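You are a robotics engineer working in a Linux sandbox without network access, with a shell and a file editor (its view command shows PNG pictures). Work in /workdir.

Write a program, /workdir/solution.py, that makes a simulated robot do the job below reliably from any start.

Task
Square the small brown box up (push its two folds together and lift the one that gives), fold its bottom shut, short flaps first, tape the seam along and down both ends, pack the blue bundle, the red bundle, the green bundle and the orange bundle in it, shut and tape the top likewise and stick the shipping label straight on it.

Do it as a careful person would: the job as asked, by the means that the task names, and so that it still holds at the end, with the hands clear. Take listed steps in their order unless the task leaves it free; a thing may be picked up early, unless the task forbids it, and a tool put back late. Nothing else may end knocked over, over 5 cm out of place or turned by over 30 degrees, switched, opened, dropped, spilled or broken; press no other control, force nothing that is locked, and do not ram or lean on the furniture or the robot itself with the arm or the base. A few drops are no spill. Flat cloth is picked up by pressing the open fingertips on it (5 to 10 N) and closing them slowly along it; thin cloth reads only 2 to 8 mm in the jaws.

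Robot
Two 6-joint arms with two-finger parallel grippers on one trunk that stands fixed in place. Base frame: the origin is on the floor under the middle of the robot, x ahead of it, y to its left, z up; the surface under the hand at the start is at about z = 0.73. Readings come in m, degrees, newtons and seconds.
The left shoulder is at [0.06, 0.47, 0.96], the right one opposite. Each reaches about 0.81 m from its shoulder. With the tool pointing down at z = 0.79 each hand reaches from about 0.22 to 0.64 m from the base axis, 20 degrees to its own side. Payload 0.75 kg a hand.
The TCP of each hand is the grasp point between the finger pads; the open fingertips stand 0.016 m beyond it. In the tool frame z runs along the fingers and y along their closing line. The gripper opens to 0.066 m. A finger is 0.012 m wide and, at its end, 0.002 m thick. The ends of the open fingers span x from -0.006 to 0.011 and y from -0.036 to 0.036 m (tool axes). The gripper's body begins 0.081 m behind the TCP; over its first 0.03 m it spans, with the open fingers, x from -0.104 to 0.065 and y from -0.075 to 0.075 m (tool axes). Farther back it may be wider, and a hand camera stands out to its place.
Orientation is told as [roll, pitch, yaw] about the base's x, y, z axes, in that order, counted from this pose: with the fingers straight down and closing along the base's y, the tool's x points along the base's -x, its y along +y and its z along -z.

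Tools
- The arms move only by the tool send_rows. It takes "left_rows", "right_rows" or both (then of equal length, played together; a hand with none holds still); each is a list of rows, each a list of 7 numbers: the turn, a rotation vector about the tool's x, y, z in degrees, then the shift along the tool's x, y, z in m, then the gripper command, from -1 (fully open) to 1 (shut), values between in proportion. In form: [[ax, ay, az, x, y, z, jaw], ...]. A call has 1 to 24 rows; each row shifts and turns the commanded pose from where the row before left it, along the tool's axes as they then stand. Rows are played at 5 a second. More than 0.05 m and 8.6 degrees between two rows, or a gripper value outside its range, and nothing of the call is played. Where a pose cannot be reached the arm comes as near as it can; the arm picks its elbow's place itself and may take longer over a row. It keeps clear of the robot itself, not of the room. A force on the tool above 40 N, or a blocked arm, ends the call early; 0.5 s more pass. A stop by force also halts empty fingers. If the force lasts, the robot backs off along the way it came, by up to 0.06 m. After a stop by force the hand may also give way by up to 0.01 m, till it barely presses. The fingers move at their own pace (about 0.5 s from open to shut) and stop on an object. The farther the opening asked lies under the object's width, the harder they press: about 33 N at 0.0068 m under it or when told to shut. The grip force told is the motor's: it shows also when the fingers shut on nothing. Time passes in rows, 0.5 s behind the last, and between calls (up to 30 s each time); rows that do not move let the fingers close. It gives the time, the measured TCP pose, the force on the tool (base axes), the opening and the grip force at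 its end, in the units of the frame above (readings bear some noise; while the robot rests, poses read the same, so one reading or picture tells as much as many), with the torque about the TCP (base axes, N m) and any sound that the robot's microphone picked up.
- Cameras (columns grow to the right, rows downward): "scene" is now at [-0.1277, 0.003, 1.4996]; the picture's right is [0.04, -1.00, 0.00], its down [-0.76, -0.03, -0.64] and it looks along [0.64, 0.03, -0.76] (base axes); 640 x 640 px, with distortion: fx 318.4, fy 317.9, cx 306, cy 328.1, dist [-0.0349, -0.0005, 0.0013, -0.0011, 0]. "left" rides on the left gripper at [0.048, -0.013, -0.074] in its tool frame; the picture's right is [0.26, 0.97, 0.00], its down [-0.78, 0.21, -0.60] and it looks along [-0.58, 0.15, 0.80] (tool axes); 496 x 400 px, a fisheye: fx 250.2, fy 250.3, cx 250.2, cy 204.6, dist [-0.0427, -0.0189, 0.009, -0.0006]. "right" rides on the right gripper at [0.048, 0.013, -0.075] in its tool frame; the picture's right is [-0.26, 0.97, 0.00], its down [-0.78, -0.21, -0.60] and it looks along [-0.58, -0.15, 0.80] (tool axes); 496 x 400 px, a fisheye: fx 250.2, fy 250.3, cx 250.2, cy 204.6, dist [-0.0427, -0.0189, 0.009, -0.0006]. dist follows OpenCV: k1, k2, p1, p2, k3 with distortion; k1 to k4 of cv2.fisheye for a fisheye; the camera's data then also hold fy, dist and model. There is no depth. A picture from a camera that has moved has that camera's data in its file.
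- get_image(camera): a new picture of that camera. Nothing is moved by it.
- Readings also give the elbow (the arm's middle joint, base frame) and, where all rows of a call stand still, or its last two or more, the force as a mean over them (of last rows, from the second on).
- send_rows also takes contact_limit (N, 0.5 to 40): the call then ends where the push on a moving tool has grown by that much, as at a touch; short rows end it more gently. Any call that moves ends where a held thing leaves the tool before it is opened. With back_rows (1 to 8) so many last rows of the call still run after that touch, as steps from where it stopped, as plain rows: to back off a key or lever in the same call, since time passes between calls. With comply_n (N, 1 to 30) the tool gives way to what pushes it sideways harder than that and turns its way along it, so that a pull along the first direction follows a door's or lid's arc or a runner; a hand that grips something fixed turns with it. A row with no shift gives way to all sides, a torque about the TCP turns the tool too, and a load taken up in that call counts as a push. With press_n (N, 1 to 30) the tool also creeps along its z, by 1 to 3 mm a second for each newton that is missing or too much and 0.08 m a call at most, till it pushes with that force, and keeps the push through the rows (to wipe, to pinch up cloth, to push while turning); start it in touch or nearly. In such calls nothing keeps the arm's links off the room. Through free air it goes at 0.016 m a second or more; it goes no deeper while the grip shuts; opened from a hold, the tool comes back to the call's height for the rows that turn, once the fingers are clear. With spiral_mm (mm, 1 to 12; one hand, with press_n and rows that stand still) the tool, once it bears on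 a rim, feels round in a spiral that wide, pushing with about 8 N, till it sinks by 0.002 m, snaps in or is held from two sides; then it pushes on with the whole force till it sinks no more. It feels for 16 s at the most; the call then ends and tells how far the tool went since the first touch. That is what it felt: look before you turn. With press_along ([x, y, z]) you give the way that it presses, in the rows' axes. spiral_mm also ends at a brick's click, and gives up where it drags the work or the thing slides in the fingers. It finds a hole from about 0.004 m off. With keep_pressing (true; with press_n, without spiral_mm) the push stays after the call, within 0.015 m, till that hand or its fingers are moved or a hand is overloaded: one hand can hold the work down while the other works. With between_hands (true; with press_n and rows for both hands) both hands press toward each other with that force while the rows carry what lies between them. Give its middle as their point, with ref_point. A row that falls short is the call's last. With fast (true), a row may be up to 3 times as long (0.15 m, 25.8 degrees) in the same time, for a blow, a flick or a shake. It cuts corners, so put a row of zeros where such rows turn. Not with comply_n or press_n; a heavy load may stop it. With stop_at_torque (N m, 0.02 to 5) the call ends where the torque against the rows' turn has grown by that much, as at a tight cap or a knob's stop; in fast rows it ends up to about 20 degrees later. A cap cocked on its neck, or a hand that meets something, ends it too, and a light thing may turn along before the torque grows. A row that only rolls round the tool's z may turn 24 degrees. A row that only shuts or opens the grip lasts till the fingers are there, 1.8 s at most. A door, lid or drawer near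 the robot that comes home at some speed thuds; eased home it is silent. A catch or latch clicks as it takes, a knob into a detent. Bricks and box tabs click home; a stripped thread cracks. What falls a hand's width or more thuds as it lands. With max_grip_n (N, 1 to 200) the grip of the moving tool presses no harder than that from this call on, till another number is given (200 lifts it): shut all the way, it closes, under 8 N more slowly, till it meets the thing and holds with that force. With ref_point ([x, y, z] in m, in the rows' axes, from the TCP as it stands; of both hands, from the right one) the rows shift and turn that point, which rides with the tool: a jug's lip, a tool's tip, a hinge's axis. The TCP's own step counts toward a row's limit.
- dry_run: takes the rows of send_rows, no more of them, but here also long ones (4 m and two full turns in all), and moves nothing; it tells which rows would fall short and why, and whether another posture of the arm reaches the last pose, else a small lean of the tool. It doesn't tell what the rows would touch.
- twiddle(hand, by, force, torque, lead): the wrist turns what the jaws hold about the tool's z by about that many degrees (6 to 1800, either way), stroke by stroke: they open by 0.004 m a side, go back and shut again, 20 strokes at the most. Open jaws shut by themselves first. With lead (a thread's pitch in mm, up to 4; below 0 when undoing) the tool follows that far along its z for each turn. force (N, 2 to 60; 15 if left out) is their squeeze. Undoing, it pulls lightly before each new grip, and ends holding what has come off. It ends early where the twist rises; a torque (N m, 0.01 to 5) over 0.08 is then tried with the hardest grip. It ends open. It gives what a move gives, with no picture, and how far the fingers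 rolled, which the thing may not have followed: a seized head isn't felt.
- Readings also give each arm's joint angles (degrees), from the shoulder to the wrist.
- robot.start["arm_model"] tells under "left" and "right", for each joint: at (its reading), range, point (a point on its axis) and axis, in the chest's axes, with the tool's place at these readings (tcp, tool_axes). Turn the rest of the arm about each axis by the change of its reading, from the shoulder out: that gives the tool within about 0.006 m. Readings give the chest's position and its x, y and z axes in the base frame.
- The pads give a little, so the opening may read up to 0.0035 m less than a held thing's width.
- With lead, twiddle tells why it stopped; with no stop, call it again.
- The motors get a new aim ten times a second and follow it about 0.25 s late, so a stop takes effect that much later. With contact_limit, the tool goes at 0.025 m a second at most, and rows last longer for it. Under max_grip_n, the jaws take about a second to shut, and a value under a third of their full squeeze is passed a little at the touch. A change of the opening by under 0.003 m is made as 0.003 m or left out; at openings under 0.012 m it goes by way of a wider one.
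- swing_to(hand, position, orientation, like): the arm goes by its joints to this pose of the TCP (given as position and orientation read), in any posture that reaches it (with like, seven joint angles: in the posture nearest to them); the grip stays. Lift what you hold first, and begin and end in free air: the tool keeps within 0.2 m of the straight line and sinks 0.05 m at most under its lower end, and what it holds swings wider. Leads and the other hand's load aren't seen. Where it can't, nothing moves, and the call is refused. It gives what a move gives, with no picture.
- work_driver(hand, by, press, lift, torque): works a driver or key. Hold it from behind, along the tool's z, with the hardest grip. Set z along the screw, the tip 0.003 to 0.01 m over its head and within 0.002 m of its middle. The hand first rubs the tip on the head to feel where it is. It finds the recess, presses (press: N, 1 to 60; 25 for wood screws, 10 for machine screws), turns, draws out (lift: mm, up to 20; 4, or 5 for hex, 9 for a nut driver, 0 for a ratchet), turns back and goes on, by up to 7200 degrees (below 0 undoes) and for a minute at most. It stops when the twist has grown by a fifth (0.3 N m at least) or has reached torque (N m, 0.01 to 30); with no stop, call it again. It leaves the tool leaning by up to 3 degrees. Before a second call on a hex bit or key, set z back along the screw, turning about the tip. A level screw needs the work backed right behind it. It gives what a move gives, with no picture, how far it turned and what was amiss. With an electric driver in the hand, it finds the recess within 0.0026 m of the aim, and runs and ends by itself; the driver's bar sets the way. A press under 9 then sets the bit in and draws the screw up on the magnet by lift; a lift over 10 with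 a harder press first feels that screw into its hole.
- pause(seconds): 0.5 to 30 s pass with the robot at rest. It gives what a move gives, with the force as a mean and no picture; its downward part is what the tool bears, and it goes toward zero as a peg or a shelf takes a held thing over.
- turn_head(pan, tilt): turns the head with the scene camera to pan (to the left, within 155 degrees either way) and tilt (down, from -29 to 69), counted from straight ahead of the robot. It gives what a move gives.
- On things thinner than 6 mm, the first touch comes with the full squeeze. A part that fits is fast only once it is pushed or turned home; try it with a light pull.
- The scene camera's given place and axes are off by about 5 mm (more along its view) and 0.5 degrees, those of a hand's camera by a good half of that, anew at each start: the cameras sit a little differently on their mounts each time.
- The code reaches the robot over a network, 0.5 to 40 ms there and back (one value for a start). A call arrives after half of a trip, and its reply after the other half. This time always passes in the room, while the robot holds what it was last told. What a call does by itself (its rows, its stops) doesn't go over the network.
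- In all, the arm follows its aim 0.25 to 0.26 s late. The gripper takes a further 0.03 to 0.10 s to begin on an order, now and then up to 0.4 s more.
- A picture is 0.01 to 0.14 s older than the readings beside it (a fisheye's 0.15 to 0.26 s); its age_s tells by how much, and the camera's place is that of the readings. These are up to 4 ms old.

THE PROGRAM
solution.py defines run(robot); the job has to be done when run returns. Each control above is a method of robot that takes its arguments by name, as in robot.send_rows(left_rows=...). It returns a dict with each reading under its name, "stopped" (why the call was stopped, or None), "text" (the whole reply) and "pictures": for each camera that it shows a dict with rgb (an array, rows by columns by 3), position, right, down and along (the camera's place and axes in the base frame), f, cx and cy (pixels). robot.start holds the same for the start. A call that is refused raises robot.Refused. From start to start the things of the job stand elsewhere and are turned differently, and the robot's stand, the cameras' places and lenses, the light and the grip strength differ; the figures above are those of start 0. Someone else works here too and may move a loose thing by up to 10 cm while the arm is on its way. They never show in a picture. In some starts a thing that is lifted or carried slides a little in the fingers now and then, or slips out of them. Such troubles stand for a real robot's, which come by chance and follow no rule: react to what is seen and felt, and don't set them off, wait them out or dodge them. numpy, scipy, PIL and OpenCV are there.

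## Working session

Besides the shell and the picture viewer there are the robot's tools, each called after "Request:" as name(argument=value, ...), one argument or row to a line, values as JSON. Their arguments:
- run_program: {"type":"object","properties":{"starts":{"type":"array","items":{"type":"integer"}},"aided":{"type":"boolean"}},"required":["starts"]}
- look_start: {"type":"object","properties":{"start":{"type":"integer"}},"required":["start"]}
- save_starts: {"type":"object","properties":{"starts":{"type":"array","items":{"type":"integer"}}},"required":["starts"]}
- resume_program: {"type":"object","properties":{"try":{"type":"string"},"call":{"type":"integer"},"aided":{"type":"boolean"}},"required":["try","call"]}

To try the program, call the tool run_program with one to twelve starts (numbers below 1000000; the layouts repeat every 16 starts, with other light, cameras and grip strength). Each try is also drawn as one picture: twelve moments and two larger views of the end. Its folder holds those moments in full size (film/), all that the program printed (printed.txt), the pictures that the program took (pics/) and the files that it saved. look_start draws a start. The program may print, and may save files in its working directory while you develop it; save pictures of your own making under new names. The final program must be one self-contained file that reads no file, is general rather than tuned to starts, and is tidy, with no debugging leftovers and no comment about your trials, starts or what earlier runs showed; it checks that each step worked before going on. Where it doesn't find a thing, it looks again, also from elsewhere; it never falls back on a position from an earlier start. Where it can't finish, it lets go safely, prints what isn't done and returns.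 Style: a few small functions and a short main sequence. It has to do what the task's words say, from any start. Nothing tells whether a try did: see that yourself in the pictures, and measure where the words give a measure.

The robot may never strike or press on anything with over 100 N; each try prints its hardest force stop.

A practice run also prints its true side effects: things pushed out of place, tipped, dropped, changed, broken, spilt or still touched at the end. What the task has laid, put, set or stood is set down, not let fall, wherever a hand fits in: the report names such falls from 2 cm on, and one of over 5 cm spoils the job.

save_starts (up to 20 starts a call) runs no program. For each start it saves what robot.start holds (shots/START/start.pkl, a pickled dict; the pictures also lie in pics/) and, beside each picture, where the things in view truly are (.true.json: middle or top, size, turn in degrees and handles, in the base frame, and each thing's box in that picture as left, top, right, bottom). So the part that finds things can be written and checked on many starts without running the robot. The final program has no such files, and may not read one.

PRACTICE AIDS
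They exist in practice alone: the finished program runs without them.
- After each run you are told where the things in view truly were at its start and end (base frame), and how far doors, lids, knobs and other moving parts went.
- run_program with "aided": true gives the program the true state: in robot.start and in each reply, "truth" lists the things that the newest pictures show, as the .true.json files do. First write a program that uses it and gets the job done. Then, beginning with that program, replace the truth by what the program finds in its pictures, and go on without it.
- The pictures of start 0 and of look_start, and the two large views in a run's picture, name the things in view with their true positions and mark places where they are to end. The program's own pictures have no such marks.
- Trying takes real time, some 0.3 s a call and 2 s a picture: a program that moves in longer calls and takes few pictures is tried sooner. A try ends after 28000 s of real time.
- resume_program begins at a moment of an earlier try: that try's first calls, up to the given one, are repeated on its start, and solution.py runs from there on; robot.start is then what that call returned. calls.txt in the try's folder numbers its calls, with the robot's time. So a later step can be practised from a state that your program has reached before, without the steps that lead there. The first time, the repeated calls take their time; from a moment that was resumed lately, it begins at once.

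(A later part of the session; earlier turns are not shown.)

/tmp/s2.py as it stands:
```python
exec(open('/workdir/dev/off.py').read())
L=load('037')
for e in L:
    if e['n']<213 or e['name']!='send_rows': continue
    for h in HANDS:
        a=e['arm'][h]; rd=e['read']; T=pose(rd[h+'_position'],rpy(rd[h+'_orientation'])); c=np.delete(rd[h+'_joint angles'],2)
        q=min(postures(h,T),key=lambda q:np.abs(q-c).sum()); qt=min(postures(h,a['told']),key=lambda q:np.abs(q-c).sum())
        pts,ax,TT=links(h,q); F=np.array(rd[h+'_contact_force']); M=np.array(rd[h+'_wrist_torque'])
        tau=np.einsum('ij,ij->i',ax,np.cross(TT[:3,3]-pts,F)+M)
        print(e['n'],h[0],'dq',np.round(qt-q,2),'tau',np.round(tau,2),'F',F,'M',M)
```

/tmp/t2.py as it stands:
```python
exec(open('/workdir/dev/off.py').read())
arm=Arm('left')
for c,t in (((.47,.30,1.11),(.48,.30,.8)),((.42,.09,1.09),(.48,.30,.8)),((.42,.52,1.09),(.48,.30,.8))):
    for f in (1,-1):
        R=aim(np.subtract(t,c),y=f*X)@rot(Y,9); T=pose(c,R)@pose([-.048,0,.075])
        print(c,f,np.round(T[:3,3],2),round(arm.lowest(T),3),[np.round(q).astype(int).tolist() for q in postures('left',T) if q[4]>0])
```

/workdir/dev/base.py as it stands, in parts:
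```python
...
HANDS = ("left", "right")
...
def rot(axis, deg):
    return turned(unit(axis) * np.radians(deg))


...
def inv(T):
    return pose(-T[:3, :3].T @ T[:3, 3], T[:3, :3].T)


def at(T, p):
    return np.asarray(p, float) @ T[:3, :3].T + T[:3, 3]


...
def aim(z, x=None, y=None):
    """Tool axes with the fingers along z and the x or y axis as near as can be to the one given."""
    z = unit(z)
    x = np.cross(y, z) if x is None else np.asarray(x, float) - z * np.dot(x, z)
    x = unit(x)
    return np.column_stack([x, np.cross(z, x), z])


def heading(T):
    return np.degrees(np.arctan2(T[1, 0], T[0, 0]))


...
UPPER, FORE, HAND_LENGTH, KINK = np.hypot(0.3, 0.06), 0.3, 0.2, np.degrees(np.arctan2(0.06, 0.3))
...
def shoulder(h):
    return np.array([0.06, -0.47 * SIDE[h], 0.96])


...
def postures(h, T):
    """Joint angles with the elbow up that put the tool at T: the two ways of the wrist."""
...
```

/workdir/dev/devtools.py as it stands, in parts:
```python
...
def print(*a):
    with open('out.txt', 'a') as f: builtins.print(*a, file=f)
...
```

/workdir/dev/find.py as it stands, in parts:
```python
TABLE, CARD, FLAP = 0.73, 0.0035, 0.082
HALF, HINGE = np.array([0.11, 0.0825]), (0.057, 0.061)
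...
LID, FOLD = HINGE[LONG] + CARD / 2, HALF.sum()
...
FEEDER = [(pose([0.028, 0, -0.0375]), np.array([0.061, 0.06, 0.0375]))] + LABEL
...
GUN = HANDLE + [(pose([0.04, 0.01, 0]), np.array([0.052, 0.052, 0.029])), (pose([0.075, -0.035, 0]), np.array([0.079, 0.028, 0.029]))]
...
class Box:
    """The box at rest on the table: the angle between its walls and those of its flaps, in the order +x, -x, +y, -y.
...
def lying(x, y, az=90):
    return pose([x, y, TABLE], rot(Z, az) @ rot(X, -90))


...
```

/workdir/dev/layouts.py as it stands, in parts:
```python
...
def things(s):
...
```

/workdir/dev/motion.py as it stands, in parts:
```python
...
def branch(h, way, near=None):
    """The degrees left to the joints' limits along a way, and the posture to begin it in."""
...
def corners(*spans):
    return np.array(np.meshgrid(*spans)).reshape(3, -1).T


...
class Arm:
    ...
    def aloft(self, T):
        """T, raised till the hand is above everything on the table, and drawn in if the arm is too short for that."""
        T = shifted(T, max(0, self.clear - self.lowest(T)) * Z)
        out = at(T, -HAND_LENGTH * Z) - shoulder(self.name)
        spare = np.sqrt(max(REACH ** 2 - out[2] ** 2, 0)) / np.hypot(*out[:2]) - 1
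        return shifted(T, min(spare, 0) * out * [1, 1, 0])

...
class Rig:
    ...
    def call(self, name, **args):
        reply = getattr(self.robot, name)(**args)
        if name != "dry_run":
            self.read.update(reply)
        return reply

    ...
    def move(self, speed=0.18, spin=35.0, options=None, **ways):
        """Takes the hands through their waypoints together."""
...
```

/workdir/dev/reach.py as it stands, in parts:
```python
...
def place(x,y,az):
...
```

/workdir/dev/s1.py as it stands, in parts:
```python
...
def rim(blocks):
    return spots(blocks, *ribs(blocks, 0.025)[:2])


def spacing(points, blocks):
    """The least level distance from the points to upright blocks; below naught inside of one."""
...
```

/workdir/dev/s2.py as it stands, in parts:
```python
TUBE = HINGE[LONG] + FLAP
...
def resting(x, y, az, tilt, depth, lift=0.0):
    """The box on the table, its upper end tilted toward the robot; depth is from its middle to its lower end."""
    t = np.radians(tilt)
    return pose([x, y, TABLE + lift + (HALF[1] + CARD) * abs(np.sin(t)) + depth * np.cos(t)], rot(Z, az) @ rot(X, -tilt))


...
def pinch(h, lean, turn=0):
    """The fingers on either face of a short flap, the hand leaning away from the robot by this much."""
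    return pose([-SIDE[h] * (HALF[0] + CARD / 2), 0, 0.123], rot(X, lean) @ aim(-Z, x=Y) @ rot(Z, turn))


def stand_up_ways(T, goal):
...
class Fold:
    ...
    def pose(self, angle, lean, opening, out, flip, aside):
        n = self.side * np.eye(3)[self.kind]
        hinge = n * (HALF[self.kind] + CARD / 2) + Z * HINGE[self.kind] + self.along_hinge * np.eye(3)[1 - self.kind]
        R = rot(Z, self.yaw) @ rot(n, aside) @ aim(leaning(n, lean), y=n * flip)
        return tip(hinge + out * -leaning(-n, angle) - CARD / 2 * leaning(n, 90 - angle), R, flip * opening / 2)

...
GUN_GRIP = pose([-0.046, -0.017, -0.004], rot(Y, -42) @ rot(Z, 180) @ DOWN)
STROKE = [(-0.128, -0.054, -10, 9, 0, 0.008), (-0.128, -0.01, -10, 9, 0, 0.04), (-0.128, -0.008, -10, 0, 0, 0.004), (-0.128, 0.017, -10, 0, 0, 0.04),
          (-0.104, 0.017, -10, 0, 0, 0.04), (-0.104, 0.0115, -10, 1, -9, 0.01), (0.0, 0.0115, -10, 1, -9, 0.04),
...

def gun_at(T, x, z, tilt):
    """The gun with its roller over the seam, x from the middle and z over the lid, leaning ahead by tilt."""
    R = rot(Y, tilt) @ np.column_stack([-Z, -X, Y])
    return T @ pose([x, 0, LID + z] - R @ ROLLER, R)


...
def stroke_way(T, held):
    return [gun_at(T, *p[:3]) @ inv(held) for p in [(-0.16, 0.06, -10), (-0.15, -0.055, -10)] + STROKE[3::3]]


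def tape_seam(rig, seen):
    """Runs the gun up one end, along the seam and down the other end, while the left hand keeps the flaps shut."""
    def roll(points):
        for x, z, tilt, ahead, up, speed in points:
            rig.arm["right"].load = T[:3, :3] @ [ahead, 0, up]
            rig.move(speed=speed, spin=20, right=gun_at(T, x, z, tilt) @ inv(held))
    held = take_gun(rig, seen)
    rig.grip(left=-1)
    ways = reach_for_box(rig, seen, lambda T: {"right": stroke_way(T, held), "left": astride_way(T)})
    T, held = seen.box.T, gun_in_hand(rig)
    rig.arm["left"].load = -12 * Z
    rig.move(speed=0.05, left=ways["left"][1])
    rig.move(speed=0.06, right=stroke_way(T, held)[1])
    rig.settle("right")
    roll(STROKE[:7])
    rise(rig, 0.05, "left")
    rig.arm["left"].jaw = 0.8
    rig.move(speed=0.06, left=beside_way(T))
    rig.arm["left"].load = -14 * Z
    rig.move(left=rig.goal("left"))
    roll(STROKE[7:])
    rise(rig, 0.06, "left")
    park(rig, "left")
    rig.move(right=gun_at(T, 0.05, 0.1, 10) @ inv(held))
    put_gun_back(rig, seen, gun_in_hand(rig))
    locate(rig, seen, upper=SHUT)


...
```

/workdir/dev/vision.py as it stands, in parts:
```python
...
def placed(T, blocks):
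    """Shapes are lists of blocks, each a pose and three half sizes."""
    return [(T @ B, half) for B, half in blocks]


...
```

```bash
cd /workdir; cat dev/devtools.py dev/t1.py dev/t2.py dev/trace.py dev/reach.py dev/off.py dev/build.sh dev/see.sh; cat dev/see.py dev/mont.py
```

```text
import pickle, os, time, sys, builtins, glob, traceback
np.set_printoptions(precision=4, suppress=True, linewidth=200)
def print(*a):
    with open('out.txt', 'a') as f: builtins.print(*a, file=f)
_call, _play = Rig.call, Rig.play
def _dump(self):
    e = getattr(self, '_entry', None)
    if e is None: return
    e['arm'] = {h: dict(self.arm[h].__dict__) for h in HANDS}
    e['mount'] = dict(self.mount)
    with open('log.pkl', 'ab') as f: pickle.dump(e, f)
    self._entry = None
def _pack(seen):
    return None if seen is None else {k: (dict(BOX=1,T=v.T,opening=v.opening,upper=v.upper,lower=v.lower) if isinstance(v, Box) else v) for k, v in seen.__dict__.items()}
def _unpack(d):
    return None if d is None else SimpleNamespace(**{k: (Box(v['T'],v['opening'],v['upper'],v['lower']) if isinstance(v, dict) and 'BOX' in v else v) for k, v in d.items()})
def _logged(self, name, **args):
    _dump(self)
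    f, stack, seen = sys._getframe(1), [], None
    while f and f.f_code.co_name != 'run':
        stack.append(f.f_code.co_name); seen = f.f_locals.get('seen', seen); f = f.f_back
    try: reply = _call(self, name, **args)
    except self.robot.Refused as x:
        print('   REFUSED', getattr(self, 'n', 0), name, str(x)[:120]); raise
    self.n = getattr(self, 'n', 0) + 1
    e = dict(n=self.n, name=name, args=args, read={k: v for k, v in self.read.items() if k not in ('pictures', 'arm_model')}, stack=stack[::-1], seen=pickle.dumps(_pack(seen)))
    if name == 'get_image': e['pic'] = reply['pictures'][args['camera']]; e['camera'] = args['camera']
    self._entry = e
    where = '/'.join(stack[::-1][:3])
    if reply['stopped']: print('   STOP', self.n, where, reply['stopped'][:80])
    for l in reply.get('text', '').split('\n'):
        if 'heard' in l and not ('rip' in l and 'snap' not in l and 'thud' not in l): print('   SOUND', self.n, where, l[:60])
        if 'out of reach' in l or 'leant' in l or 'slid' in l: print('   NOTE', self.n, where, l.replace('approached as far as the arm can','')[:130])
    if not ((reply['stopped'] or 'out of reach' in reply['text']) and name == 'send_rows'): _dump(self)
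    return reply
def _played(self, *a, **k):
    out = _play(self, *a, **k); _dump(self); return out
Rig.call, Rig.play = _logged, _played
def resume(robot, run=None, n=None):
    "restores the state of the try that was resumed; finds the call by the robot's time if n is not given"
    r = Rig(robot); start = os.getcwd().split('_start')[-1]
    path = f'/workdir/runs/{run}_start{start}/log.pkl' if os.path.exists(f'/workdir/runs/{run}_start{start}/log.pkl') else glob.glob(f'/workdir/runs/{run}*/log.pkl')[0]
    f = open(path, 'rb')
    while True:
        e = pickle.load(f)
        with open('log.pkl', 'ab') as g: pickle.dump({k: v for k, v in e.items() if k != 'pic'}, g)
        if e['n'] == n: break
    for h in HANDS: r.arm[h].__dict__.update(e['arm'][h]); r.arm[h].told_jaw=r.arm[h].jaw; r.arm[h].lead=(r.arm[h].load,r.arm[h].trim)
    r.mount = e['mount']; r.n = n
    r.read = {**e['read'], **robot.start}
    print('RESUMED', n)
    return r, _unpack(pickle.loads(e['seen']))
def guarded(f):
    def run(robot):
        try: f(robot)
        except Exception: print(''.join(traceback.format_exc().split('\n')[-8:])[-600:])
    return run
@guarded
def run(robot):
    rig = Rig(robot)
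    seen = take_bearings(rig)
    print(seen.table)
    make_room(rig, seen)
    square_up(rig, seen)
    print(seen.box.T[:3,3], seen.box.opening)
    rig.call('pause', seconds=10); locate(rig, seen)
@guarded
def run(robot):
    rig, seen = resume(robot,'069',172)
    flat = level(seen.box.T); a=np.radians(40)
    heights={'left':at(rig.goal('left'),[.003,-.002,.016])[2]-TABLE,'right':at(rig.goal('right'),[.003,-.033,.016])[2]-TABLE-.165*np.sin(a)}; print(heights)
    for s in OPENING[7:]:
        look(rig,'left'); lift_fold(rig,flat,heights,[s]); print(s, at(rig.pose('left'),HAND)[:,2].argmin(), rig.arm['left'].lowest(rig.pose('left')), gap(rig.pose('left'),rig.goal('left')))
    look(rig,'left','scene','right')
# trace.py RUN [from [to]] [-f step] : true state per call
exec(open('/workdir/dev/off.py').read())
import sys, argparse
def box_truth(t):
    th=t['left wall']['now'] if 'left wall' in t else t['right wall']['now'] if 'right wall' in t else 180-t['back wall']['now']
    c,s=np.cos(np.radians(th)),np.sin(np.radians(th)); d=np.array([-c,s,0]); o=np.array([s,c,0])
    W={'front':np.array([0,-.08425,0]),'back':np.array([-.165*c,-.0825+.165*s+.00175,0]),'left':np.array([.11,-.0825,0])+.0825*d+.00175*o,'right':np.array([-.11,-.0825,0])+.0825*d-.00175*o}
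    A=[];Q=[]
    for k,v in t.items():
        w=k.split()
        if k=='small brown box': A.append(W['front']); Q.append(v['centre'])
        elif w[0] in W and w[-1]=='wall': A.append(W[w[0]]); Q.append(v['centre'])
        elif w[0] in W and w[-1]=='flap': A.append(W[w[0]]+Z*(1 if w[1]=='top' else -1)*(.061 if w[0] in ('front','back') else .057)); Q.append(v['pivot'])
    A,Q=np.array(A),np.array(Q); R=Rot.align_vectors(Q-Q.mean(0),A-A.mean(0))[0].as_matrix()
    return pose(Q.mean(0)+R@([-.0825*c,-.0825+.0825*s,0]-A.mean(0)),R),th
def truth_of(e): return {t['name'].replace('small brown box ',''):t for t in e['read'].get('truth',[])}
def hand(e,h):
    r=Rig(types.SimpleNamespace(start=e['read'])); r.arm[h].__dict__.update(e['arm'][h]); return r.pose(h), r.goal(h)
mm=lambda v: ' '.join(f'{x*1000:.0f}' for x in v)
def state(e,things=''):
    t=truth_of(e); out=''
    try:
        B,th=box_truth(t); up=abs(B[2,2])
        fl=sorted((k[0] if k[0]!='b' else 'b',round(v['now'])) for k,v in t.items() if 'flap' in k and (('top' in k)==(B[2,2]>0) if up>.7 else abs(v['now'])>3 and v['now']<80))
        out=f"box[{mm(B[:3,3])}] az{heading(B):.0f}"+(f" tilt{np.degrees(np.arccos(min(1,up))):.0f}" if .02<up<.9995 else '')+(f" roll{np.degrees(np.arcsin(B[2,0])):.0f}" if abs(B[2,0])>.02 else '')+f" th{th:.0f} "+' '.join(f'{k}{v}' for k,v in fl if v)
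    except Exception as x: B=None
    for h in HANDS:
        if h+'_rows' in e['args'] or e['args'].get('hand')==h:
            P,G=hand(e,h); out+=f" {h[0].upper()}[{mm(P[:3,3]-G[:3,3])}]"
            if 'F' in things: out+=f"F{np.round(e['read'][h+'_contact_force']).astype(int)}"
            if 'o' in things: out+=f"o{e['read'][h+'_opening']*1000:.0f}"
            if 'q' in things: out+=f"q{np.round(e['arm'][h]['q']).astype(int)}"
    for k,v in t.items():
        if ('b' in things and 'bundle' in k) or ('g' in things and 'gun' in k) or ('l' in things and k=='shipping label'):
            out+=f" {k.split()[0][:2]}[{mm(v['centre'])}]y{v['yaw']:.0f}"+(f"t{v['tilt']}" if v['tilt'] else '')
    return out
if __name__=='__main__':
    a=argparse.ArgumentParser(); a.add_argument('run'); a.add_argument('lo',type=int,nargs='?',default=0); a.add_argument('hi',type=int,nargs='?',default=10**6)
    a.add_argument('-f',default=None); a.add_argument('-t',default=''); a.add_argument('-s',action='store_true'); a.add_argument('-d',type=int,default=2); a=a.parse_args()
    for d in sorted(glob.glob(f'/workdir/runs/{a.run}')) or sorted(glob.glob(f'/workdir/runs/{a.run}_*')):
        L=load(d.split('/')[-1]); print('==',d.split('/')[-1],len(L),'calls',L[-1]['read']['time_s'],'s')
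        for i,e in enumerate(L):
            if not a.lo<=e['n']<=a.hi or (a.f and not any(f in e['stack'] for f in a.f.split(','))): continue
            if a.s:
                if i+1<len(L) and L[i+1]['stack'][:a.d]==e['stack'][:a.d]: continue
                if len(e['stack'])>=a.d and e['stack'][a.d-1] in ('call','look','grip','park','rise','move','settle','swing','survey','seek','enter','travel') and i+1<len(L): continue
            elif e['name']!='send_rows' or 'travel' in e['stack'] or 'grip' in e['stack'] and 'o' not in a.t: continue
            print(e['n'],'/'.join(s for s in e['stack'][:max(a.d,3) if not a.s else a.d] if s not in ('call','play','move')),state(e,a.t))
exec(open('/workdir/dev/off.py').read()); exec(open('/workdir/dev/s1.py').read()); exec(open('/workdir/dev/s2.py').read())
H=np.array([[.623,0,.782,.036],[0,-1,0,-.020],[.782,0,-.623,.035],[0,0,0,1]]); H[:3,:3]=Rot.from_matrix(H[:3,:3]).as_matrix()
def rm(h,way,clear=None,held=None):
    a=Arm(h)
    if held is not None: a.held=held
    if clear: a.clear=clear; way=[a.aloft(way[0])]+way
    return branch(h,way)[0]
def both(ways,clear): return min(rm(h,w,clear) for h,w in ways.items())
def place(x,y,az):
    B,T=resting(x,y,az,0,TUBE),resting(x,y,az,0,LID); out={}; gun=at(inv(GUN_GRIP),rim(GUN))
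    L=Box(lying(.41,y-.03)).T; f,s=stand_up_ways(L,B)
    out['up']=both({h:[L@pinch(h,45)@pose(-.07*Z)]+[b@pinch(h,45) for b in f]+[b@pinch(h,-10) for b in s] for h in HANDS},.965)
    out['bs']=both({'left':Fold(SHORT,1,OVER_FOLD).plan('left',B),'right':Fold(SHORT,-1,OVER_FOLD).plan('right',B)},1.046)
    out['bl']=both({'left':Fold(LONG,-1,LONG_FOLD).plan('left',B),'right':Fold(LONG,1,LONG_FOLD).plan('right',B)},1.046)
    out['bg']=rm('right',stroke_way(B,H),1.015,gun); out['ba']=min(rm('left',astride_way(B),1.015),rm('left',astride_way(B)[:1]+beside_way(B)))
    out['sl']=both(squeeze_ways(lifted_way(B,resting(.4,-.01,90,0,TUBE),.004),sliding_hooks),.965)
    out['sh']=both(open_box_ways(resting(.36,.03,90,0,LID),T),.965)
    out['ts']=both({'left':Fold(SHORT,1,SHORT_FOLD,-.04,[(1,0)]).plan('left',T),'right':Fold(SHORT,-1,SPAN_FOLD,.03,[(1,0)],11).plan('right',T)},.965)
    out['tl']=both({'left':Fold(LONG,-1,LONG_FOLD,.07,[(1,-15)]).plan('left',T),'right':Fold(LONG,1,LONG_FOLD,-.05).plan('right',T)},.965)
    out['tg']=rm('right',stroke_way(T,H),.965,gun); out['ta']=min(rm('left',astride_way(T),.965),rm('left',astride_way(T)[:1]+beside_way(T)))
    out['lb']=min(max(rm('right',laying_way(T,f),.965) for f in (1,-1)),rm('left',dab_way(T,.03,0,aim(leaning(X,25),x=X)),.965))
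    return out
if __name__=='__main__':
    for az in (135,145,155):
        for x in (.34,.37,.40):
            row=[]
            for y in (-.11,-.08,-.05,-.02,.01):
                o=place(x,y,az); row.append(f"{y}:"+(','.join(f'{k}{v:.0f}' if v>-90 else k+'X' for k,v in o.items() if v<4) or 'ok'))
            print(az,x,' | '.join(row),flush=True)
# offline helpers
for _p in ['base','motion','vision','find']: exec(open(f'/workdir/dev/{_p}.py').read())
import pickle, glob, time, types
from PIL import Image
np.set_printoptions(precision=4, suppress=True, linewidth=200)
def load(run):
    f=open(sorted(glob.glob(f'/workdir/runs/{run}/log.pkl') or glob.glob(f'/workdir/runs/{run}*/log.pkl'))[0],'rb'); L=[]
    while True:
        try: L.append(pickle.load(f))
        except (EOFError,pickle.UnpicklingError): return L
def sheet(ims,cols=3,out='/tmp/m.png',scale=1):
    ims=[Image.fromarray(np.ascontiguousarray(np.clip(i,0,255).astype(np.uint8))) for i in ims]
    ims=[i.resize((int(i.width*scale),int(i.height*scale)),Image.LANCZOS) for i in ims] if scale!=1 else ims
    w=max(i.width for i in ims);h=max(i.height for i in ims)
    W=Image.new('RGB',(w*min(cols,len(ims)),h*((len(ims)+cols-1)//cols)))
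    for k,i in enumerate(ims): W.paste(i,((k%cols)*w,(k//cols)*h))
    W.save(out)
def view_of(e,rig=None):
    "the View of a logged picture; with the calibration that the run had, or else the rig's"
    if rig is None:
        rig=Rig(types.SimpleNamespace(start={})); rig.mount=dict(e.get('mount',{}))
        for h in HANDS: rig.arm[h].__dict__.update(e['arm'][h])
    rig.read=dict(e['read']); rig.call=lambda name,**k: {'pictures':{e['camera']:e['pic']}}
    v=look(rig,e['camera'])[0]; v.rgb=e['pic']['rgb']; v.n=e['n']; v.rig=rig; v.truth={t['name']:t for t in e['read'].get('truth',[])}
    return v
def raw_views(run,upto=10**9):
    L=[e for e in load(run) if 'pic' in e and e['n']<=upto]; rig=Rig(types.SimpleNamespace(start={}))
    for h in HANDS: rig.arm[h].__dict__.update(L[0]['arm'][h])
    V=[view_of(e,rig) for e in L]; T={}
    for v in V: T.update(v.truth)
    return rig,V,T
def overlay(v,blocks,colour=None,up=1,reach=3,centre=None,size=(496,400),others=()):
    c=np.array(v.rgb.shape[1::-1])/2 if centre is None else v.pixels(np.array(centre)); M=np.array([[up,0,size[0]/2-up*c[0]],[0,up,size[1]/2-up*c[1]]],float)
    if v.fisheye: M=-M+[[0,0,size[0]],[0,0,size[1]]]
    im=cv2.warpAffine(v.rgb,M,size,flags=cv2.INTER_CUBIC); f=lambda p: tuple(np.round((M@[*p,1])*16).astype(int))
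    if blocks:
        i,l,s=outline(blocks,v.T[:3,3],others,step=0.005)
        if len(i):
            for p in v.pixels(spots(blocks,i,l)): cv2.circle(im,f(p),10,(0,255,0),-1,cv2.LINE_AA,4)
        if colour:
            for p in edges(v,v.T,colour,blocks,others,reach)[0][3]: cv2.circle(im,f(p),18,(0,0,255),-1,cv2.LINE_AA,4)
    cv2.putText(im,f"{v.n}{v.name[0]}",(3,16),0,0.6,(0,255,0),2)
    return im
def heading(T): return np.degrees(np.arctan2(T[1, 0], T[0, 0]))
def err(T,t,turn=0,period=360): return f"{np.round((T[:2,3]-t['centre'][:2])*1000).astype(int)}{wrap(heading(T)+turn-t['yaw'],period):+.0f}"
#!/bin/bash
# usage: build.sh part1 part2 ... (names in dev/)
cd /workdir/dev; cat $(for p in "$@"; do echo $p.py; done) > ../solution.py; python3 -m py_compile ../solution.py
#!/bin/bash
# see.sh [run] : print out.txt and montage of logged pictures
cd /workdir; D=${1:-$(dev/last.sh)}; cut -c1-200 $D/out.txt; python3 dev/see.py $(basename $D) "${@:2}"
exec(open('/workdir/dev/off.py').read())
import sys, argparse
a=argparse.ArgumentParser(); a.add_argument('run'); a.add_argument('-n',default=None); a.add_argument('-c',type=int,default=4); a.add_argument('-s',type=float,default=0.7); a.add_argument('-l',type=int,default=12); a.add_argument('-k',default=None); a.add_argument('-z',type=float,default=1.6); a.add_argument('-p',default='.42,-.03,.86')
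a=a.parse_args()
L=[e for e in load(a.run) if 'pic' in e and (a.k is None or e['camera'] in a.k)]
if a.n: L=[e for e in L if e['n'] in eval(a.n)]
ims=[overlay(view_of(e),[],**(dict(up=a.z,centre=eval(a.p)) if e['camera']=='scene' else {})) for e in L[-a.l:]]
if ims: sheet(ims,a.c,scale=a.s)
import sys
from PIL import Image, ImageDraw
def mont(files,out='/tmp/m.png',cols=3,scale=1.0,crop=None,rot=False):
    ims=[]
    for f in files:
        im=Image.open(f).convert('RGB')
        if crop and 'scene' in f: im=im.crop(crop)
        if rot and 'scene' not in f: im=im.rotate(180)
        im=im.resize((int(im.width*scale),int(im.height*scale)),Image.LANCZOS)
        ImageDraw.Draw(im).text((3,3),f.split('/')[-1],fill=(0,255,0)); ims.append(im)
    w=max(i.width for i in ims);h=max(i.height for i in ims)
    W=Image.new('RGB',(w*min(cols,len(ims)),h*((len(ims)+cols-1)//cols)))
    for k,i in enumerate(ims): W.paste(i,((k%cols)*w,(k//cols)*h))
    W.save(out)
if __name__=='__main__':
    import argparse
    a=argparse.ArgumentParser();a.add_argument('f',nargs='+');a.add_argument('-c',type=int,default=3);a.add_argument('-s',type=float,default=1);a.add_argument('-k',default=None);a.add_argument('-r',action='store_true');a.add_argument('-o',default='/tmp/m.png')
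    a=a.parse_args(); mont(a.f,a.o,a.c,a.s,tuple(map(int,a.k.split(','))) if a.k else None,a.r)
```

```bash
cd /workdir
cat > /tmp/r1.py <<'E'
__name__='x'
exec(open('/workdir/dev/reach.py').read())
gun=at(inv(GUN_GRIP),rim(GUN))
for x,y,az in ((.37,-.05,145),(.37,-.02,145),(.40,-.05,145),(.37,-.02,160),(.34,-.02,145),(.37,0,130)):
  for depth,clear in ((TUBE,1.015),(LID,.965)):
    B=resting(x,y,az,0,depth); w=stroke_way(B,H); a=Arm('right'); a.held=gun; a.clear=clear; w=[a.aloft(w[0])]+w
    print(x,y,az,'bottom' if depth==TUBE else 'top')
    for T in w:
        ps=postures('right',T)
        wr=at(T,-HAND_LENGTH*Z)
        print('   ',np.round(T[:3,3],3),'wrist',np.round(wr,3),round(np.linalg.norm(wr-shoulder('right')),3),[np.round(p).astype(int).tolist() for p in ps])
  break
E
python3 /tmp/r1.py
```

```text
0.37 -0.05 145 bottom
    [ 0.499 -0.195  1.213] wrist [ 0.45  -0.313  1.367] 0.585 [[22, 20, 42, 27, 89, -23], [22, 20, 42, -153, -89, 157]]
    [ 0.556 -0.172  1.177] wrist [ 0.507 -0.29   1.332] 0.608 []
    [ 0.548 -0.167  1.062] wrist [ 0.498 -0.284  1.217] 0.541 [[23, 24, 65, 30, 64, -35], [23, 24, 65, -150, -64, 145]]
    [ 0.53  -0.154  1.134] wrist [ 0.48  -0.272  1.289] 0.569 [[25, 24, 51, 26, 75, -26], [25, 24, 51, -154, -75, 154]]
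    [ 0.425 -0.081  1.129] wrist [ 0.376 -0.198  1.283] 0.527 [[41, 12, 70, 19, 63, -14], [41, 12, 70, -161, -63, 166]]
    [0.172 0.096 1.083] wrist [-0.005  0.068  1.17 ] 0.582 [[97, 41, 44, -64, 90, 18], [97, 41, 44, 116, -90, -162]]
    [0.137 0.121 1.032] wrist [-0.052  0.101  1.096] 0.597 [[101, 56, 30, -72, 96, 14], [101, 56, 30, 108, -96, -166]]
    [0.162 0.103 1.026] wrist [-0.007  0.07   1.126] 0.569 [[97, 42, 52, -60, 85, 28], [97, 42, 52, 120, -85, -152]]
    [0.153 0.11  1.055] wrist [-0.001  0.065  1.175] 0.58 [[96, 40, 45, -52, 85, 27], [96, 40, 45, 128, -85, -153]]
0.37 -0.05 145 top
    [ 0.539 -0.179  1.163] wrist [ 0.49  -0.297  1.317] 0.585 [[22, 26, 42, 27, 83, -26], [22, 26, 42, -153, -83, 154]]
    [ 0.556 -0.172  1.097] wrist [ 0.507 -0.29   1.251] 0.563 [[22, 26, 55, 29, 71, -32], [22, 26, 55, -151, -71, 148]]
    [ 0.548 -0.167  0.982] wrist [ 0.498 -0.284  1.136] 0.508 [[23, 26, 77, 35, 52, -44], [23, 26, 77, -145, -52, 136]]
    [ 0.53  -0.154  1.054] wrist [ 0.48  -0.272  1.208] 0.527 [[25, 21, 70, 29, 60, -35], [25, 21, 70, -151, -60, 145]]
    [ 0.425 -0.081  1.049] wrist [ 0.376 -0.198  1.203] 0.482 [[41, 12, 86, 22, 48, -21], [41, 12, 86, -158, -48, 159]]
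    [0.172 0.096 1.003] wrist [-0.005  0.068  1.09 ] 0.558 [[97, 42, 57, -65, 84, 31], [97, 42, 57, 115, -84, -149]]
    [0.137 0.121 0.952] wrist [-0.052  0.101  1.016] 0.584 [[101, 58, 42, -71, 91, 27], [101, 58, 42, 109, -91, -153]]
    [0.162 0.103 0.945] wrist [-0.007  0.07   1.046] 0.551 [[97, 45, 61, -62, 79, 40], [97, 45, 61, 118, -79, -140]]
    [0.153 0.11  0.975] wrist [-0.001  0.065  1.095] 0.555 [[96, 41, 59, -54, 76, 39], [96, 41, 59, 126, -76, -141]]
```

```bash
cd /workdir; python3 dev/layouts.py 2>&1 | tail -20; cat dev/layouts.py | head -50
```

```text
0 [0.374, -0.004] -67.0 left gap 0.043 label ([0.463, -0.37], -90.0) [-0.061 -0.372] leaf [0.71, -0.115, 0.863] -88.0 gun None None
1 [0.446, 0.023] -90.0 left gap 0.053 label ([0.521, -0.34], -90.0) [ 0.075 -0.363] leaf None None gun None None
2 [0.446, 0.022] -90.0 left gap 0.065 label ([0.521, -0.34], -90.0) [ 0.075 -0.362] leaf None None gun None None
3 [0.446, 0.072] -90.0 left gap 0.025 label ([0.391, -0.267], -105.0) [-0.055 -0.339] leaf None None gun None None
4 [0.422, 0.032] -90.0 left gap 0.022 label ([0.48, -0.323], -99.0) [ 0.058 -0.355] leaf None None gun None None
5 [0.446, 0.072] -90.0 left gap 0.028 label ([0.49, -0.265], -93.0) [ 0.044 -0.337] leaf None None gun None None
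6 [np.float64(0.446), np.float64(0.072)] -90 left gap 0.054 label ([0.521, -0.29], -90.0) [ 0.075 -0.362] leaf [0.735, -0.01, 0.863] -90.0 gun None None
7 [0.473, 0.027] -91.0 left gap 0.018 label ([0.487, -0.315], -98.0) [ 0.02  -0.342] leaf None None gun None None
8 [0.404, -0.047] -72.0 left gap 0.041 label ([0.529, -0.364], -98.0) [ 0.021 -0.34 ] leaf None None gun None None
9 [np.float64(0.446), np.float64(-0.028)] -90 left gap 0.018 label ([0.521, -0.39], -90.0) [ 0.075 -0.362] leaf [0.735, -0.11, 0.863] -90.0 gun None None
10 [np.float64(0.455), np.float64(-0.02)] -89 left gap 0.046 label ([0.546, -0.38], -83.0) [ 0.085 -0.362] leaf None None gun None None
11 [np.float64(0.45), np.float64(0.151)] -91 left gap 0.018 label ([0.534, -0.215], -87.0) [ 0.09  -0.364] leaf None None gun None None
12 [np.float64(0.443), np.float64(0.084)] -93 left gap 0.03 label ([0.529, -0.334], -71.0) [ 0.108 -0.413] leaf None None gun None None
13 [0.421, 0.039] -93.0 left gap 0.165 label ([0.49, -0.317], -101.0) [ 0.088 -0.352] leaf None None gun None None
14 [np.float64(0.431), np.float64(-0.038)] -88 left gap 0.064 label ([0.521, -0.39], -90.0) [ 0.078 -0.355] leaf [0.735, -0.11, 0.863] -90.0 gun None None
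15 [0.446, 0.022] -90.0 left gap 0.074 label ([0.521, -0.34], -90.0) [ 0.075 -0.362] leaf [0.735, -0.06, 0.863] -90.0 gun None None
exec(open('/workdir/dev/off.py').read())
import json
def things(s):
    T={}
    for f in glob.glob(f'/workdir/shots/{s}/pics/*.true.json'):
        d=json.load(open(f))
        for t in (d if isinstance(d,list) else d['things']): T[t['name']]=t
    if 'small brown box' not in T:
        for k,dy in (('small brown box left wall',-0.028),('small brown box back wall',0.164)):
            if k in T:
                a=-np.array(T[k]['axis']); yaw=np.degrees(np.arctan2(a[1],a[0])); T['small brown box']={'centre':list(np.round(np.array(T[k]['centre'])+rot(Z,yaw)@[0,dy,0],3)),'yaw':round(yaw-90)}
    return T
def rect(c,size,yaw):
    R=rot(Z,yaw)[:2,:2]; return np.array(c[:2])+np.array([[1,1],[1,-1],[-1,-1],[-1,1]])*np.array(size[:2])/2@R.T
if __name__=='__main__':
    ims=[]
    for s in range(16):
        T=things(s); im=np.full((250,440,3),255,np.uint8)
        f=lambda p: np.round(np.stack([220-p[:,1]*330,290-p[:,0]*330],1)).astype(np.int32)
        if 'small brown box' not in T: print(s,list(T)); continue
        b=T['small brown box']; B=pose(b['centre'],rot(Z,b['yaw']+90))
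        for P in ([[-.143,.11],[.143,.11],[.143,-.275],[-.143,-.275]],[[-.061,.11],[.061,.11],[.061,-.275],[-.061,-.275]]):
            cv2.polylines(im,[f(at(B,np.c_[P,np.zeros(4)]))],True,(160,100,0),1)
        gaps=[]
        for k,t in T.items():
            if 'box' in k or 'size' not in t: continue
            P=rect(t['centre'],t['size'],t['yaw']); col={'blue':(0,0,255),'red':(255,0,0),'green':(0,160,0),'orange':(255,140,0)}.get(k.split()[0],(0,0,0))
            cv2.polylines(im,[f(P)],True,col,1)
            if 'bundle' in k:
                Q=at(inv(B),np.c_[np.concatenate([np.linspace(P[i],P[(i+1)%4],30) for i in range(4)]),np.zeros(120)]); Q=Q[np.abs(Q[:,0])<.07]
                if len(Q): gaps.append(Q[:,1].min()-.11)
        cv2.line(im,(0,int(290-.23*330)),(440,int(290-.23*330)),(128,128,128)); cv2.line(im,(220,240),(220,250),(0,0,0))
        cv2.putText(im,str(s),(3,16),0,0.6,(0,0,0),2); ims.append(im)
        lab=T.get('shipping label'); l=at(inv(B),lab['centre']) if lab else None
        print(s,b['centre'][:2],b['yaw'],'left gap',np.round(min(gaps),3) if gaps else None,'label',lab and (lab['centre'][:2],lab['yaw']),np.round(l[:2],3) if lab else '', 'leaf',T.get('leaflet',{}).get('centre'),T.get('leaflet',{}).get('yaw'),'gun',T.get('red tape gun',{}).get('centre'),T.get('red tape gun',{}).get('yaw'))
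    sheet(ims,4)
```

```bash
cd /workdir; cat > /tmp/r2.py <<'E'
__name__='x'
exec(open('/workdir/dev/reach.py').read())
exec(open('/workdir/dev/layouts.py').read().split("if __name__")[0])
exec(open('/workdir/dev/s1.py').read()); exec(open('/workdir/dev/s2.py').read())
def wr(h,way): return .604-max(np.linalg.norm(at(T,-HAND_LENGTH*Z)-shoulder(h)) for T in way)
KEY=[(-.128,.017,-10),(.13,.016,54),(.128,-.03,65)]
for depth in (TUBE,LID):
  for az in (125,135,145,155):
    print('depth',depth,'az',az,'   y=',np.arange(-.16,.03,.03))
    for x in (.33,.36,.39,.42):
        row=[]
        for y in np.arange(-.16,.03,.03):
            B=resting(x,y,az,0,depth)
            row.append('/'.join(f'{1000*wr("right",[gun_at(B,*k)@inv(H)]):3.0f}' for k in KEY[::2]))
        print('  ',x,' | '.join(row))
E
python3 /tmp/r2.py
```

```text
depth 0.14300000000000002 az 125    y= [-0.16 -0.13 -0.1  -0.07 -0.04 -0.01  0.02]
   0.33 156/ -6 | 151/-35 | 144/-64 | 135/-94 | 124/-123 | 112/-153 |  98/-182
   0.36 135/ -3 | 130/-32 | 124/-62 | 115/-91 | 105/-121 |  93/-150 |  80/-180
   0.39 114/ -2 | 109/-31 | 103/-61 |  94/-90 |  85/-120 |  73/-149 |  60/-179
   0.42  92/ -2 |  87/-31 |  81/-61 |  73/-90 |  63/-120 |  52/-149 |  40/-179
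depth 0.14300000000000002 az 135    y= [-0.16 -0.13 -0.1  -0.07 -0.04 -0.01  0.02]
   0.33 125/ 48 | 120/ 20 | 113/ -9 | 104/-38 |  93/-67 |  81/-96 |  68/-125
   0.36 104/ 54 |  99/ 25 |  92/ -4 |  83/-33 |  73/-62 |  61/-92 |  48/-121
   0.39  81/ 58 |  76/ 29 |  69/ -0 |  61/-30 |  52/-59 |  40/-89 |  28/-118
   0.42  58/ 60 |  53/ 31 |  47/  2 |  39/-28 |  29/-57 |  19/-87 |   7/-116
depth 0.14300000000000002 az 145    y= [-0.16 -0.13 -0.1  -0.07 -0.04 -0.01  0.02]
   0.33  94/107 |  88/ 79 |  80/ 51 |  71/ 22 |  60/ -6 |  48/-35 |  34/-63
   0.36  71/115 |  65/ 86 |  58/ 58 |  49/ 29 |  39/  1 |  27/-28 |  14/-57
   0.39  47/121 |  42/ 93 |  35/ 64 |  26/ 35 |  16/  6 |   5/-23 |  -7/-52
   0.42  23/126 |  18/ 97 |  11/ 68 |   3/ 39 |  -6/ 10 | -17/-20 | -29/-49
depth 0.14300000000000002 az 155    y= [-0.16 -0.13 -0.1  -0.07 -0.04 -0.01  0.02]
   0.33  61/168 |  55/141 |  46/114 |  36/ 87 |  25/ 59 |  12/ 31 |  -1/  3
   0.36  38/178 |  31/151 |  23/124 |  14/ 96 |   3/ 68 |  -9/ 39 | -23/ 11
   0.39  14/187 |   8/159 |  -0/131 |  -9/103 | -20/ 75 | -31/ 46 | -44/ 17
   0.42 -10/194 | -17/166 | -24/137 | -33/109 | -43/ 80 | -54/ 51 | -67/ 22
depth 0.06275 az 125    y= [-0.16 -0.13 -0.1  -0.07 -0.04 -0.01  0.02]
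   0.33 211/  5 | 205/-25 | 197/-55 | 187/-85 | 175/-114 | 161/-144 | 146/-174
   0.36 188/  7 | 182/-22 | 174/-52 | 165/-82 | 153/-112 | 140/-142 | 126/-172
   0.39 164/  9 | 158/-21 | 151/-51 | 142/-81 | 131/-111 | 119/-141 | 105/-171
   0.42 139/  9 | 134/-21 | 127/-51 | 118/-81 | 108/-111 |  96/-141 |  83/-171
depth 0.06275 az 135    y= [-0.16 -0.13 -0.1  -0.07 -0.04 -0.01  0.02]
   0.33 177/ 60 | 170/ 31 | 162/  1 | 153/-28 | 141/-57 | 128/-87 | 113/-116
   0.36 152/ 66 | 147/ 36 | 139/  7 | 130/-23 | 118/-53 | 106/-82 |  92/-112
   0.39 127/ 70 | 122/ 40 | 115/ 10 | 106/-20 |  95/-49 |  83/-79 |  70/-109
   0.42 102/ 72 |  97/ 42 |  90/ 12 |  81/-18 |  71/-48 |  60/-77 |  47/-107
depth 0.06275 az 145    y= [-0.16 -0.13 -0.1  -0.07 -0.04 -0.01  0.02]
   0.33 141/120 | 135/ 91 | 126/ 62 | 116/ 33 | 104/  5 |  91/-24 |  76/-54
   0.36 116/128 | 110/ 99 | 102/ 70 |  92/ 41 |  81/ 11 |  68/-18 |  54/-47
   0.39  91/135 |  85/105 |  77/ 76 |  68/ 46 |  57/ 17 |  45/-13 |  32/-43
   0.42  65/139 |  59/110 |  52/ 80 |  43/ 50 |  33/ 20 |  21/ -9 |   8/-39
depth 0.06275 az 155    y= [-0.16 -0.13 -0.1  -0.07 -0.04 -0.01  0.02]
   0.33 106/183 |  98/155 |  89/127 |  79/ 99 |  66/ 71 |  53/ 42 |  38/ 14
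   0.36  81/194 |  73/165 |  65/137 |  54/108 |  43/ 80 |  30/ 51 |  16/ 22
   0.39  55/203 |  48/174 |  40/145 |  30/116 |  19/ 87 |   6/ 57 |  -8/ 28
   0.42  28/210 |  22/181 |  14/151 |   5/122 |  -6/ 92 | -18/ 63 | -31/ 33
```

```bash
cd /workdir; python3 - <<'E'
s=open('dev/s2.py').read()
old=s[s.index("STROKE = ["):s.index("def gun_at")]
new='''GUN_HELD = pose([0.036, -0.02, 0.035], aim([0.782, 0, -0.623], y=-Y))
APPROACH = [(-0.17, 0.07, 15), (-0.17, -0.01, -10), (-0.15, -0.055, -10)]
STROKE = [(-0.128, -0.054, -10, 9, 0, 0.008), (-0.128, -0.01, -10, 9, 0, 0.04), (-0.128, -0.008, -10, 0, 0, 0.004), (-0.128, 0.017, -8, 0, 0, 0.04),
          (-0.104, 0.017, -8, 0, 0, 0.04), (-0.104, 0.0115, -8, 1, -9, 0.01), (0.0, 0.0115, -8, 1, -9, 0.04),
          (0.05, 0.0115, 15, 1, -9, 0.04), (0.103, 0.0115, 45, 1, -9, 0.04), (0.105, 0.016, 48, 0, 0, 0.01), (0.13, 0.016, 54, 0, 0, 0.04),
          (0.13, -0.008, 60, 0, 0, 0.04), (0.128, -0.008, 60, -9, 0, 0.004), (0.128, -0.028, 66, -9, -1, 0.04),
          (0.128, -0.055, 66, -9, -1, 0.04), (0.128, -0.055, 58, -9, -1, 0.04), (0.132, -0.055, 50, -9, -1, 0.04), (0.138, -0.055, 42, -5, 0, 0.04),
          (0.15, -0.055, 40, 0, 0, 0.04), (0.17, -0.045, 40, 0, 0, 0.04), (0.17, 0.04, 25, 0, 0, 0.04)]


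'''
s=s.replace(old,new)
s=s.replace('''    return [gun_at(T, *p[:3]) @ inv(held) for p in [(-0.16, 0.06, -10), (-0.15, -0.055, -10)] + STROKE[3::3]]
''','''    return [gun_at(T, *p[:3]) @ inv(held) for p in APPROACH + STROKE[3::2]]


def taping_place(seen, depth):
    """Where the box stands best for the gun: both ends in reach, well on the table and clear of the label's feeder."""
    def room(T):
        wrists = np.array([at(G, -HAND_LENGTH * Z) for G in stroke_way(T, GUN_HELD)])
        taken = [(pose(), HALF + CARD)] + [(pose(-0.15 * X), [0.04, 0.03])] * (depth < TUBE)
        return min(0.604 - np.linalg.norm(wrists - shoulder("right"), axis=1).max(), wrists[:, 0].min() + 0.075,
                   at(T, HALF[0] * X)[0] - seen.table[0], spacing(feeder, placed(T, taken)))
    feeder = rim(placed(seen.label, FEEDER))
    return max((resting(*p, 0, depth) for p in corners(np.arange(0.34, 0.43, 0.01), np.arange(-0.09, 0.01, 0.01), range(139, 156, 3))), key=room)
''')
s=s.replace("rig.move(speed=0.06, right=stroke_way(T, held)[1])","rig.move(speed=0.06, right=stroke_way(T, held)[1:len(APPROACH)])")
open('dev/s2.py','w').write(s)
E
cat > /tmp/r3.py <<'E'
__name__='x'
exec(open('/workdir/dev/layouts.py').read().split("if __name__")[0])
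exec(open('/workdir/dev/reach.py').read())
for s in range(16):
    l=things(s)['shipping label']; seen=SimpleNamespace(label=pose(l['centre'],rot(Z,l['yaw']+90)),table=(.29 if s in (10,12) else .24,.6))
    t=time.time(); B,T=taping_place(seen,TUBE),taping_place(seen,LID)
    ob,ot=place(*B[:2,3],heading(B)),place(*T[:2,3],heading(T))
    print(s,B[:2,3],round(heading(B)),{k:round(v) for k,v in ob.items() if k in 'up bs bl bg ba sl' and v<8},T[:2,3],round(heading(T)),{k:round(v) for k,v in ot.items() if k not in 'up bs bl bg ba sl' and v<8},round(time.time()-t,1))
E
python3 /tmp/r3.py
```

```text
0 [ 0.38 -0.09] 145 {'up': -99} [ 0.4  -0.09] 145 {} 1.0
1 [ 0.38 -0.09] 145 {'up': -99} [ 0.4  -0.09] 145 {} 1.0
2 [ 0.38 -0.09] 145 {'up': -99} [ 0.4  -0.09] 145 {} 1.0
3 [ 0.38 -0.06] 145 {} [ 0.39 -0.04] 148 {} 1.0
4 [ 0.38 -0.09] 145 {'up': -99} [ 0.4  -0.07] 145 {} 1.0
5 [ 0.38 -0.07] 145 {} [ 0.39 -0.04] 148 {} 1.0
6 [ 0.38 -0.09] 145 {'up': -99} [ 0.41 -0.06] 145 {} 1.1
7 [ 0.38 -0.09] 145 {'up': -99} [ 0.4  -0.07] 145 {} 1.1
8 [ 0.38 -0.09] 145 {'up': -99} [ 0.4  -0.09] 145 {} 1.0
9 [ 0.38 -0.09] 145 {'up': -99} [ 0.4  -0.09] 145 {} 1.0
10 [ 0.4  -0.09] 142 {'up': -99} [ 0.42 -0.09] 142 {} 1.0
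11 [ 0.38 -0.07] 145 {} [ 0.38 -0.01] 151 {'ts': -99, 'lb': 7} 1.0
12 [ 0.4  -0.09] 142 {'up': -99} [ 0.42 -0.08] 142 {} 1.0
13 [ 0.38 -0.09] 145 {'up': -99} [ 0.4  -0.07] 145 {} 1.0
14 [ 0.38 -0.09] 145 {'up': -99} [ 0.4  -0.09] 145 {} 1.0
15 [ 0.38 -0.09] 145 {'up': -99} [ 0.4  -0.09] 145 {} 1.0
```

```bash
cd /workdir; cat runs/069_start*/out.txt | cut -c1-150; cat > /tmp/r4.py <<'E'
__name__='x'
exec(open('/workdir/dev/reach.py').read())
for ty in (-.15,-.1,-.05):
  for g in ((.38,-.09,145),(.40,-.09,142),(.38,-.06,145)):
    B=resting(*g,0,TUBE); L=Box(lying(.41,ty)).T; f,s=stand_up_ways(L,B)
    for h in HANDS:
        w=[L@pinch(h,45)@pose(-.07*Z)]+[b@pinch(h,45) for b in f]+[b@pinch(h,-10) for b in s]; w=[Arm(h).aloft(w[0])]+w
        print(ty,g,h,[round(1000*(.604-np.linalg.norm(at(T,-.2*Z)-shoulder(h)))) for T in w], round(branch(h,w)[0]))
E
python3 /tmp/r4.py
```

```text
(np.float64(0.24200000000000008), np.float64(0.4440000000000005))
[ 0.4002 -0.0938  0.8183] 92.66344283660976
(np.float64(0.29400000000000015), np.float64(0.4520000000000005))
[ 0.4084 -0.1565  0.816 ] 91.95339551884902
(np.float64(0.24200000000000008), np.float64(0.49200000000000055))
[ 0.4017 -0.1277  0.8197] 92.7680590680816
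(np.float64(0.24600000000000008), np.float64(0.5480000000000006))
    ~~~~~~^^^^^^^^^^^^^^^^^^^^^^^^^^^^^^^^^^^^^^^^^^^^^^^^^^^^^^^^^^^^^^^^^^^^^^^^^^^^^^^^^^^^^^^^^^^^^^^^^^^^^^^^^^^^^^  File "solution.py", line 804
-0.15 (0.38, -0.09, 145) left [68, 92, 89, 89, 80, 8, 11, 96, 93, 46, 19, -11, -6] -99
-0.15 (0.38, -0.09, 145) right [336, 388, 379, 379, 284, 175, 181, 310, 305, 230, 142, 60, 65] 24
-0.15 (0.4, -0.09, 142) left [68, 92, 89, 89, 80, 8, 11, 96, 93, 41, 9, -14, -9] -99
-0.15 (0.4, -0.09, 142) right [336, 388, 379, 379, 284, 175, 181, 310, 305, 223, 129, 51, 56] 24
-0.15 (0.38, -0.06, 145) left [68, 92, 89, 89, 94, 20, 23, 110, 107, 58, 42, 14, 19] 18
-0.15 (0.38, -0.06, 145) right [336, 388, 379, 379, 273, 167, 172, 298, 293, 220, 124, 44, 49] 24
-0.1 (0.38, -0.09, 145) left [116, 142, 138, 138, 103, 27, 31, 119, 116, 67, 19, -11, -6] -99
-0.1 (0.38, -0.09, 145) right [296, 339, 332, 332, 265, 161, 166, 289, 285, 214, 142, 60, 65] 31
-0.1 (0.4, -0.09, 142) left [116, 142, 138, 138, 103, 27, 31, 119, 116, 62, 9, -14, -9] -99
-0.1 (0.4, -0.09, 142) right [296, 339, 332, 332, 265, 161, 166, 289, 285, 207, 129, 51, 56] 31
-0.1 (0.38, -0.06, 145) left [116, 142, 138, 138, 117, 39, 43, 133, 130, 80, 42, 14, 19] 18
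-0.1 (0.38, -0.06, 145) right [296, 339, 332, 332, 253, 152, 157, 277, 272, 204, 124, 44, 49] 31
-0.05 (0.38, -0.09, 145) left [162, 191, 187, 187, 126, 47, 51, 142, 139, 88, 19, -11, -6] -99
-0.05 (0.38, -0.09, 145) right [253, 290, 284, 284, 245, 146, 151, 268, 264, 196, 142, 60, 65] 39
-0.05 (0.4, -0.09, 142) left [162, 191, 187, 187, 126, 47, 51, 142, 139, 83, 9, -14, -9] -99
-0.05 (0.4, -0.09, 142) right [253, 290, 284, 284, 245, 146, 151, 268, 264, 190, 129, 51, 56] 39
-0.05 (0.38, -0.06, 145) left [162, 191, 187, 187, 139, 58, 62, 156, 153, 100, 42, 14, 19] 18
-0.05 (0.38, -0.06, 145) right [253, 290, 284, 284, 233, 136, 141, 255, 251, 186, 124, 44, 49] 36
```

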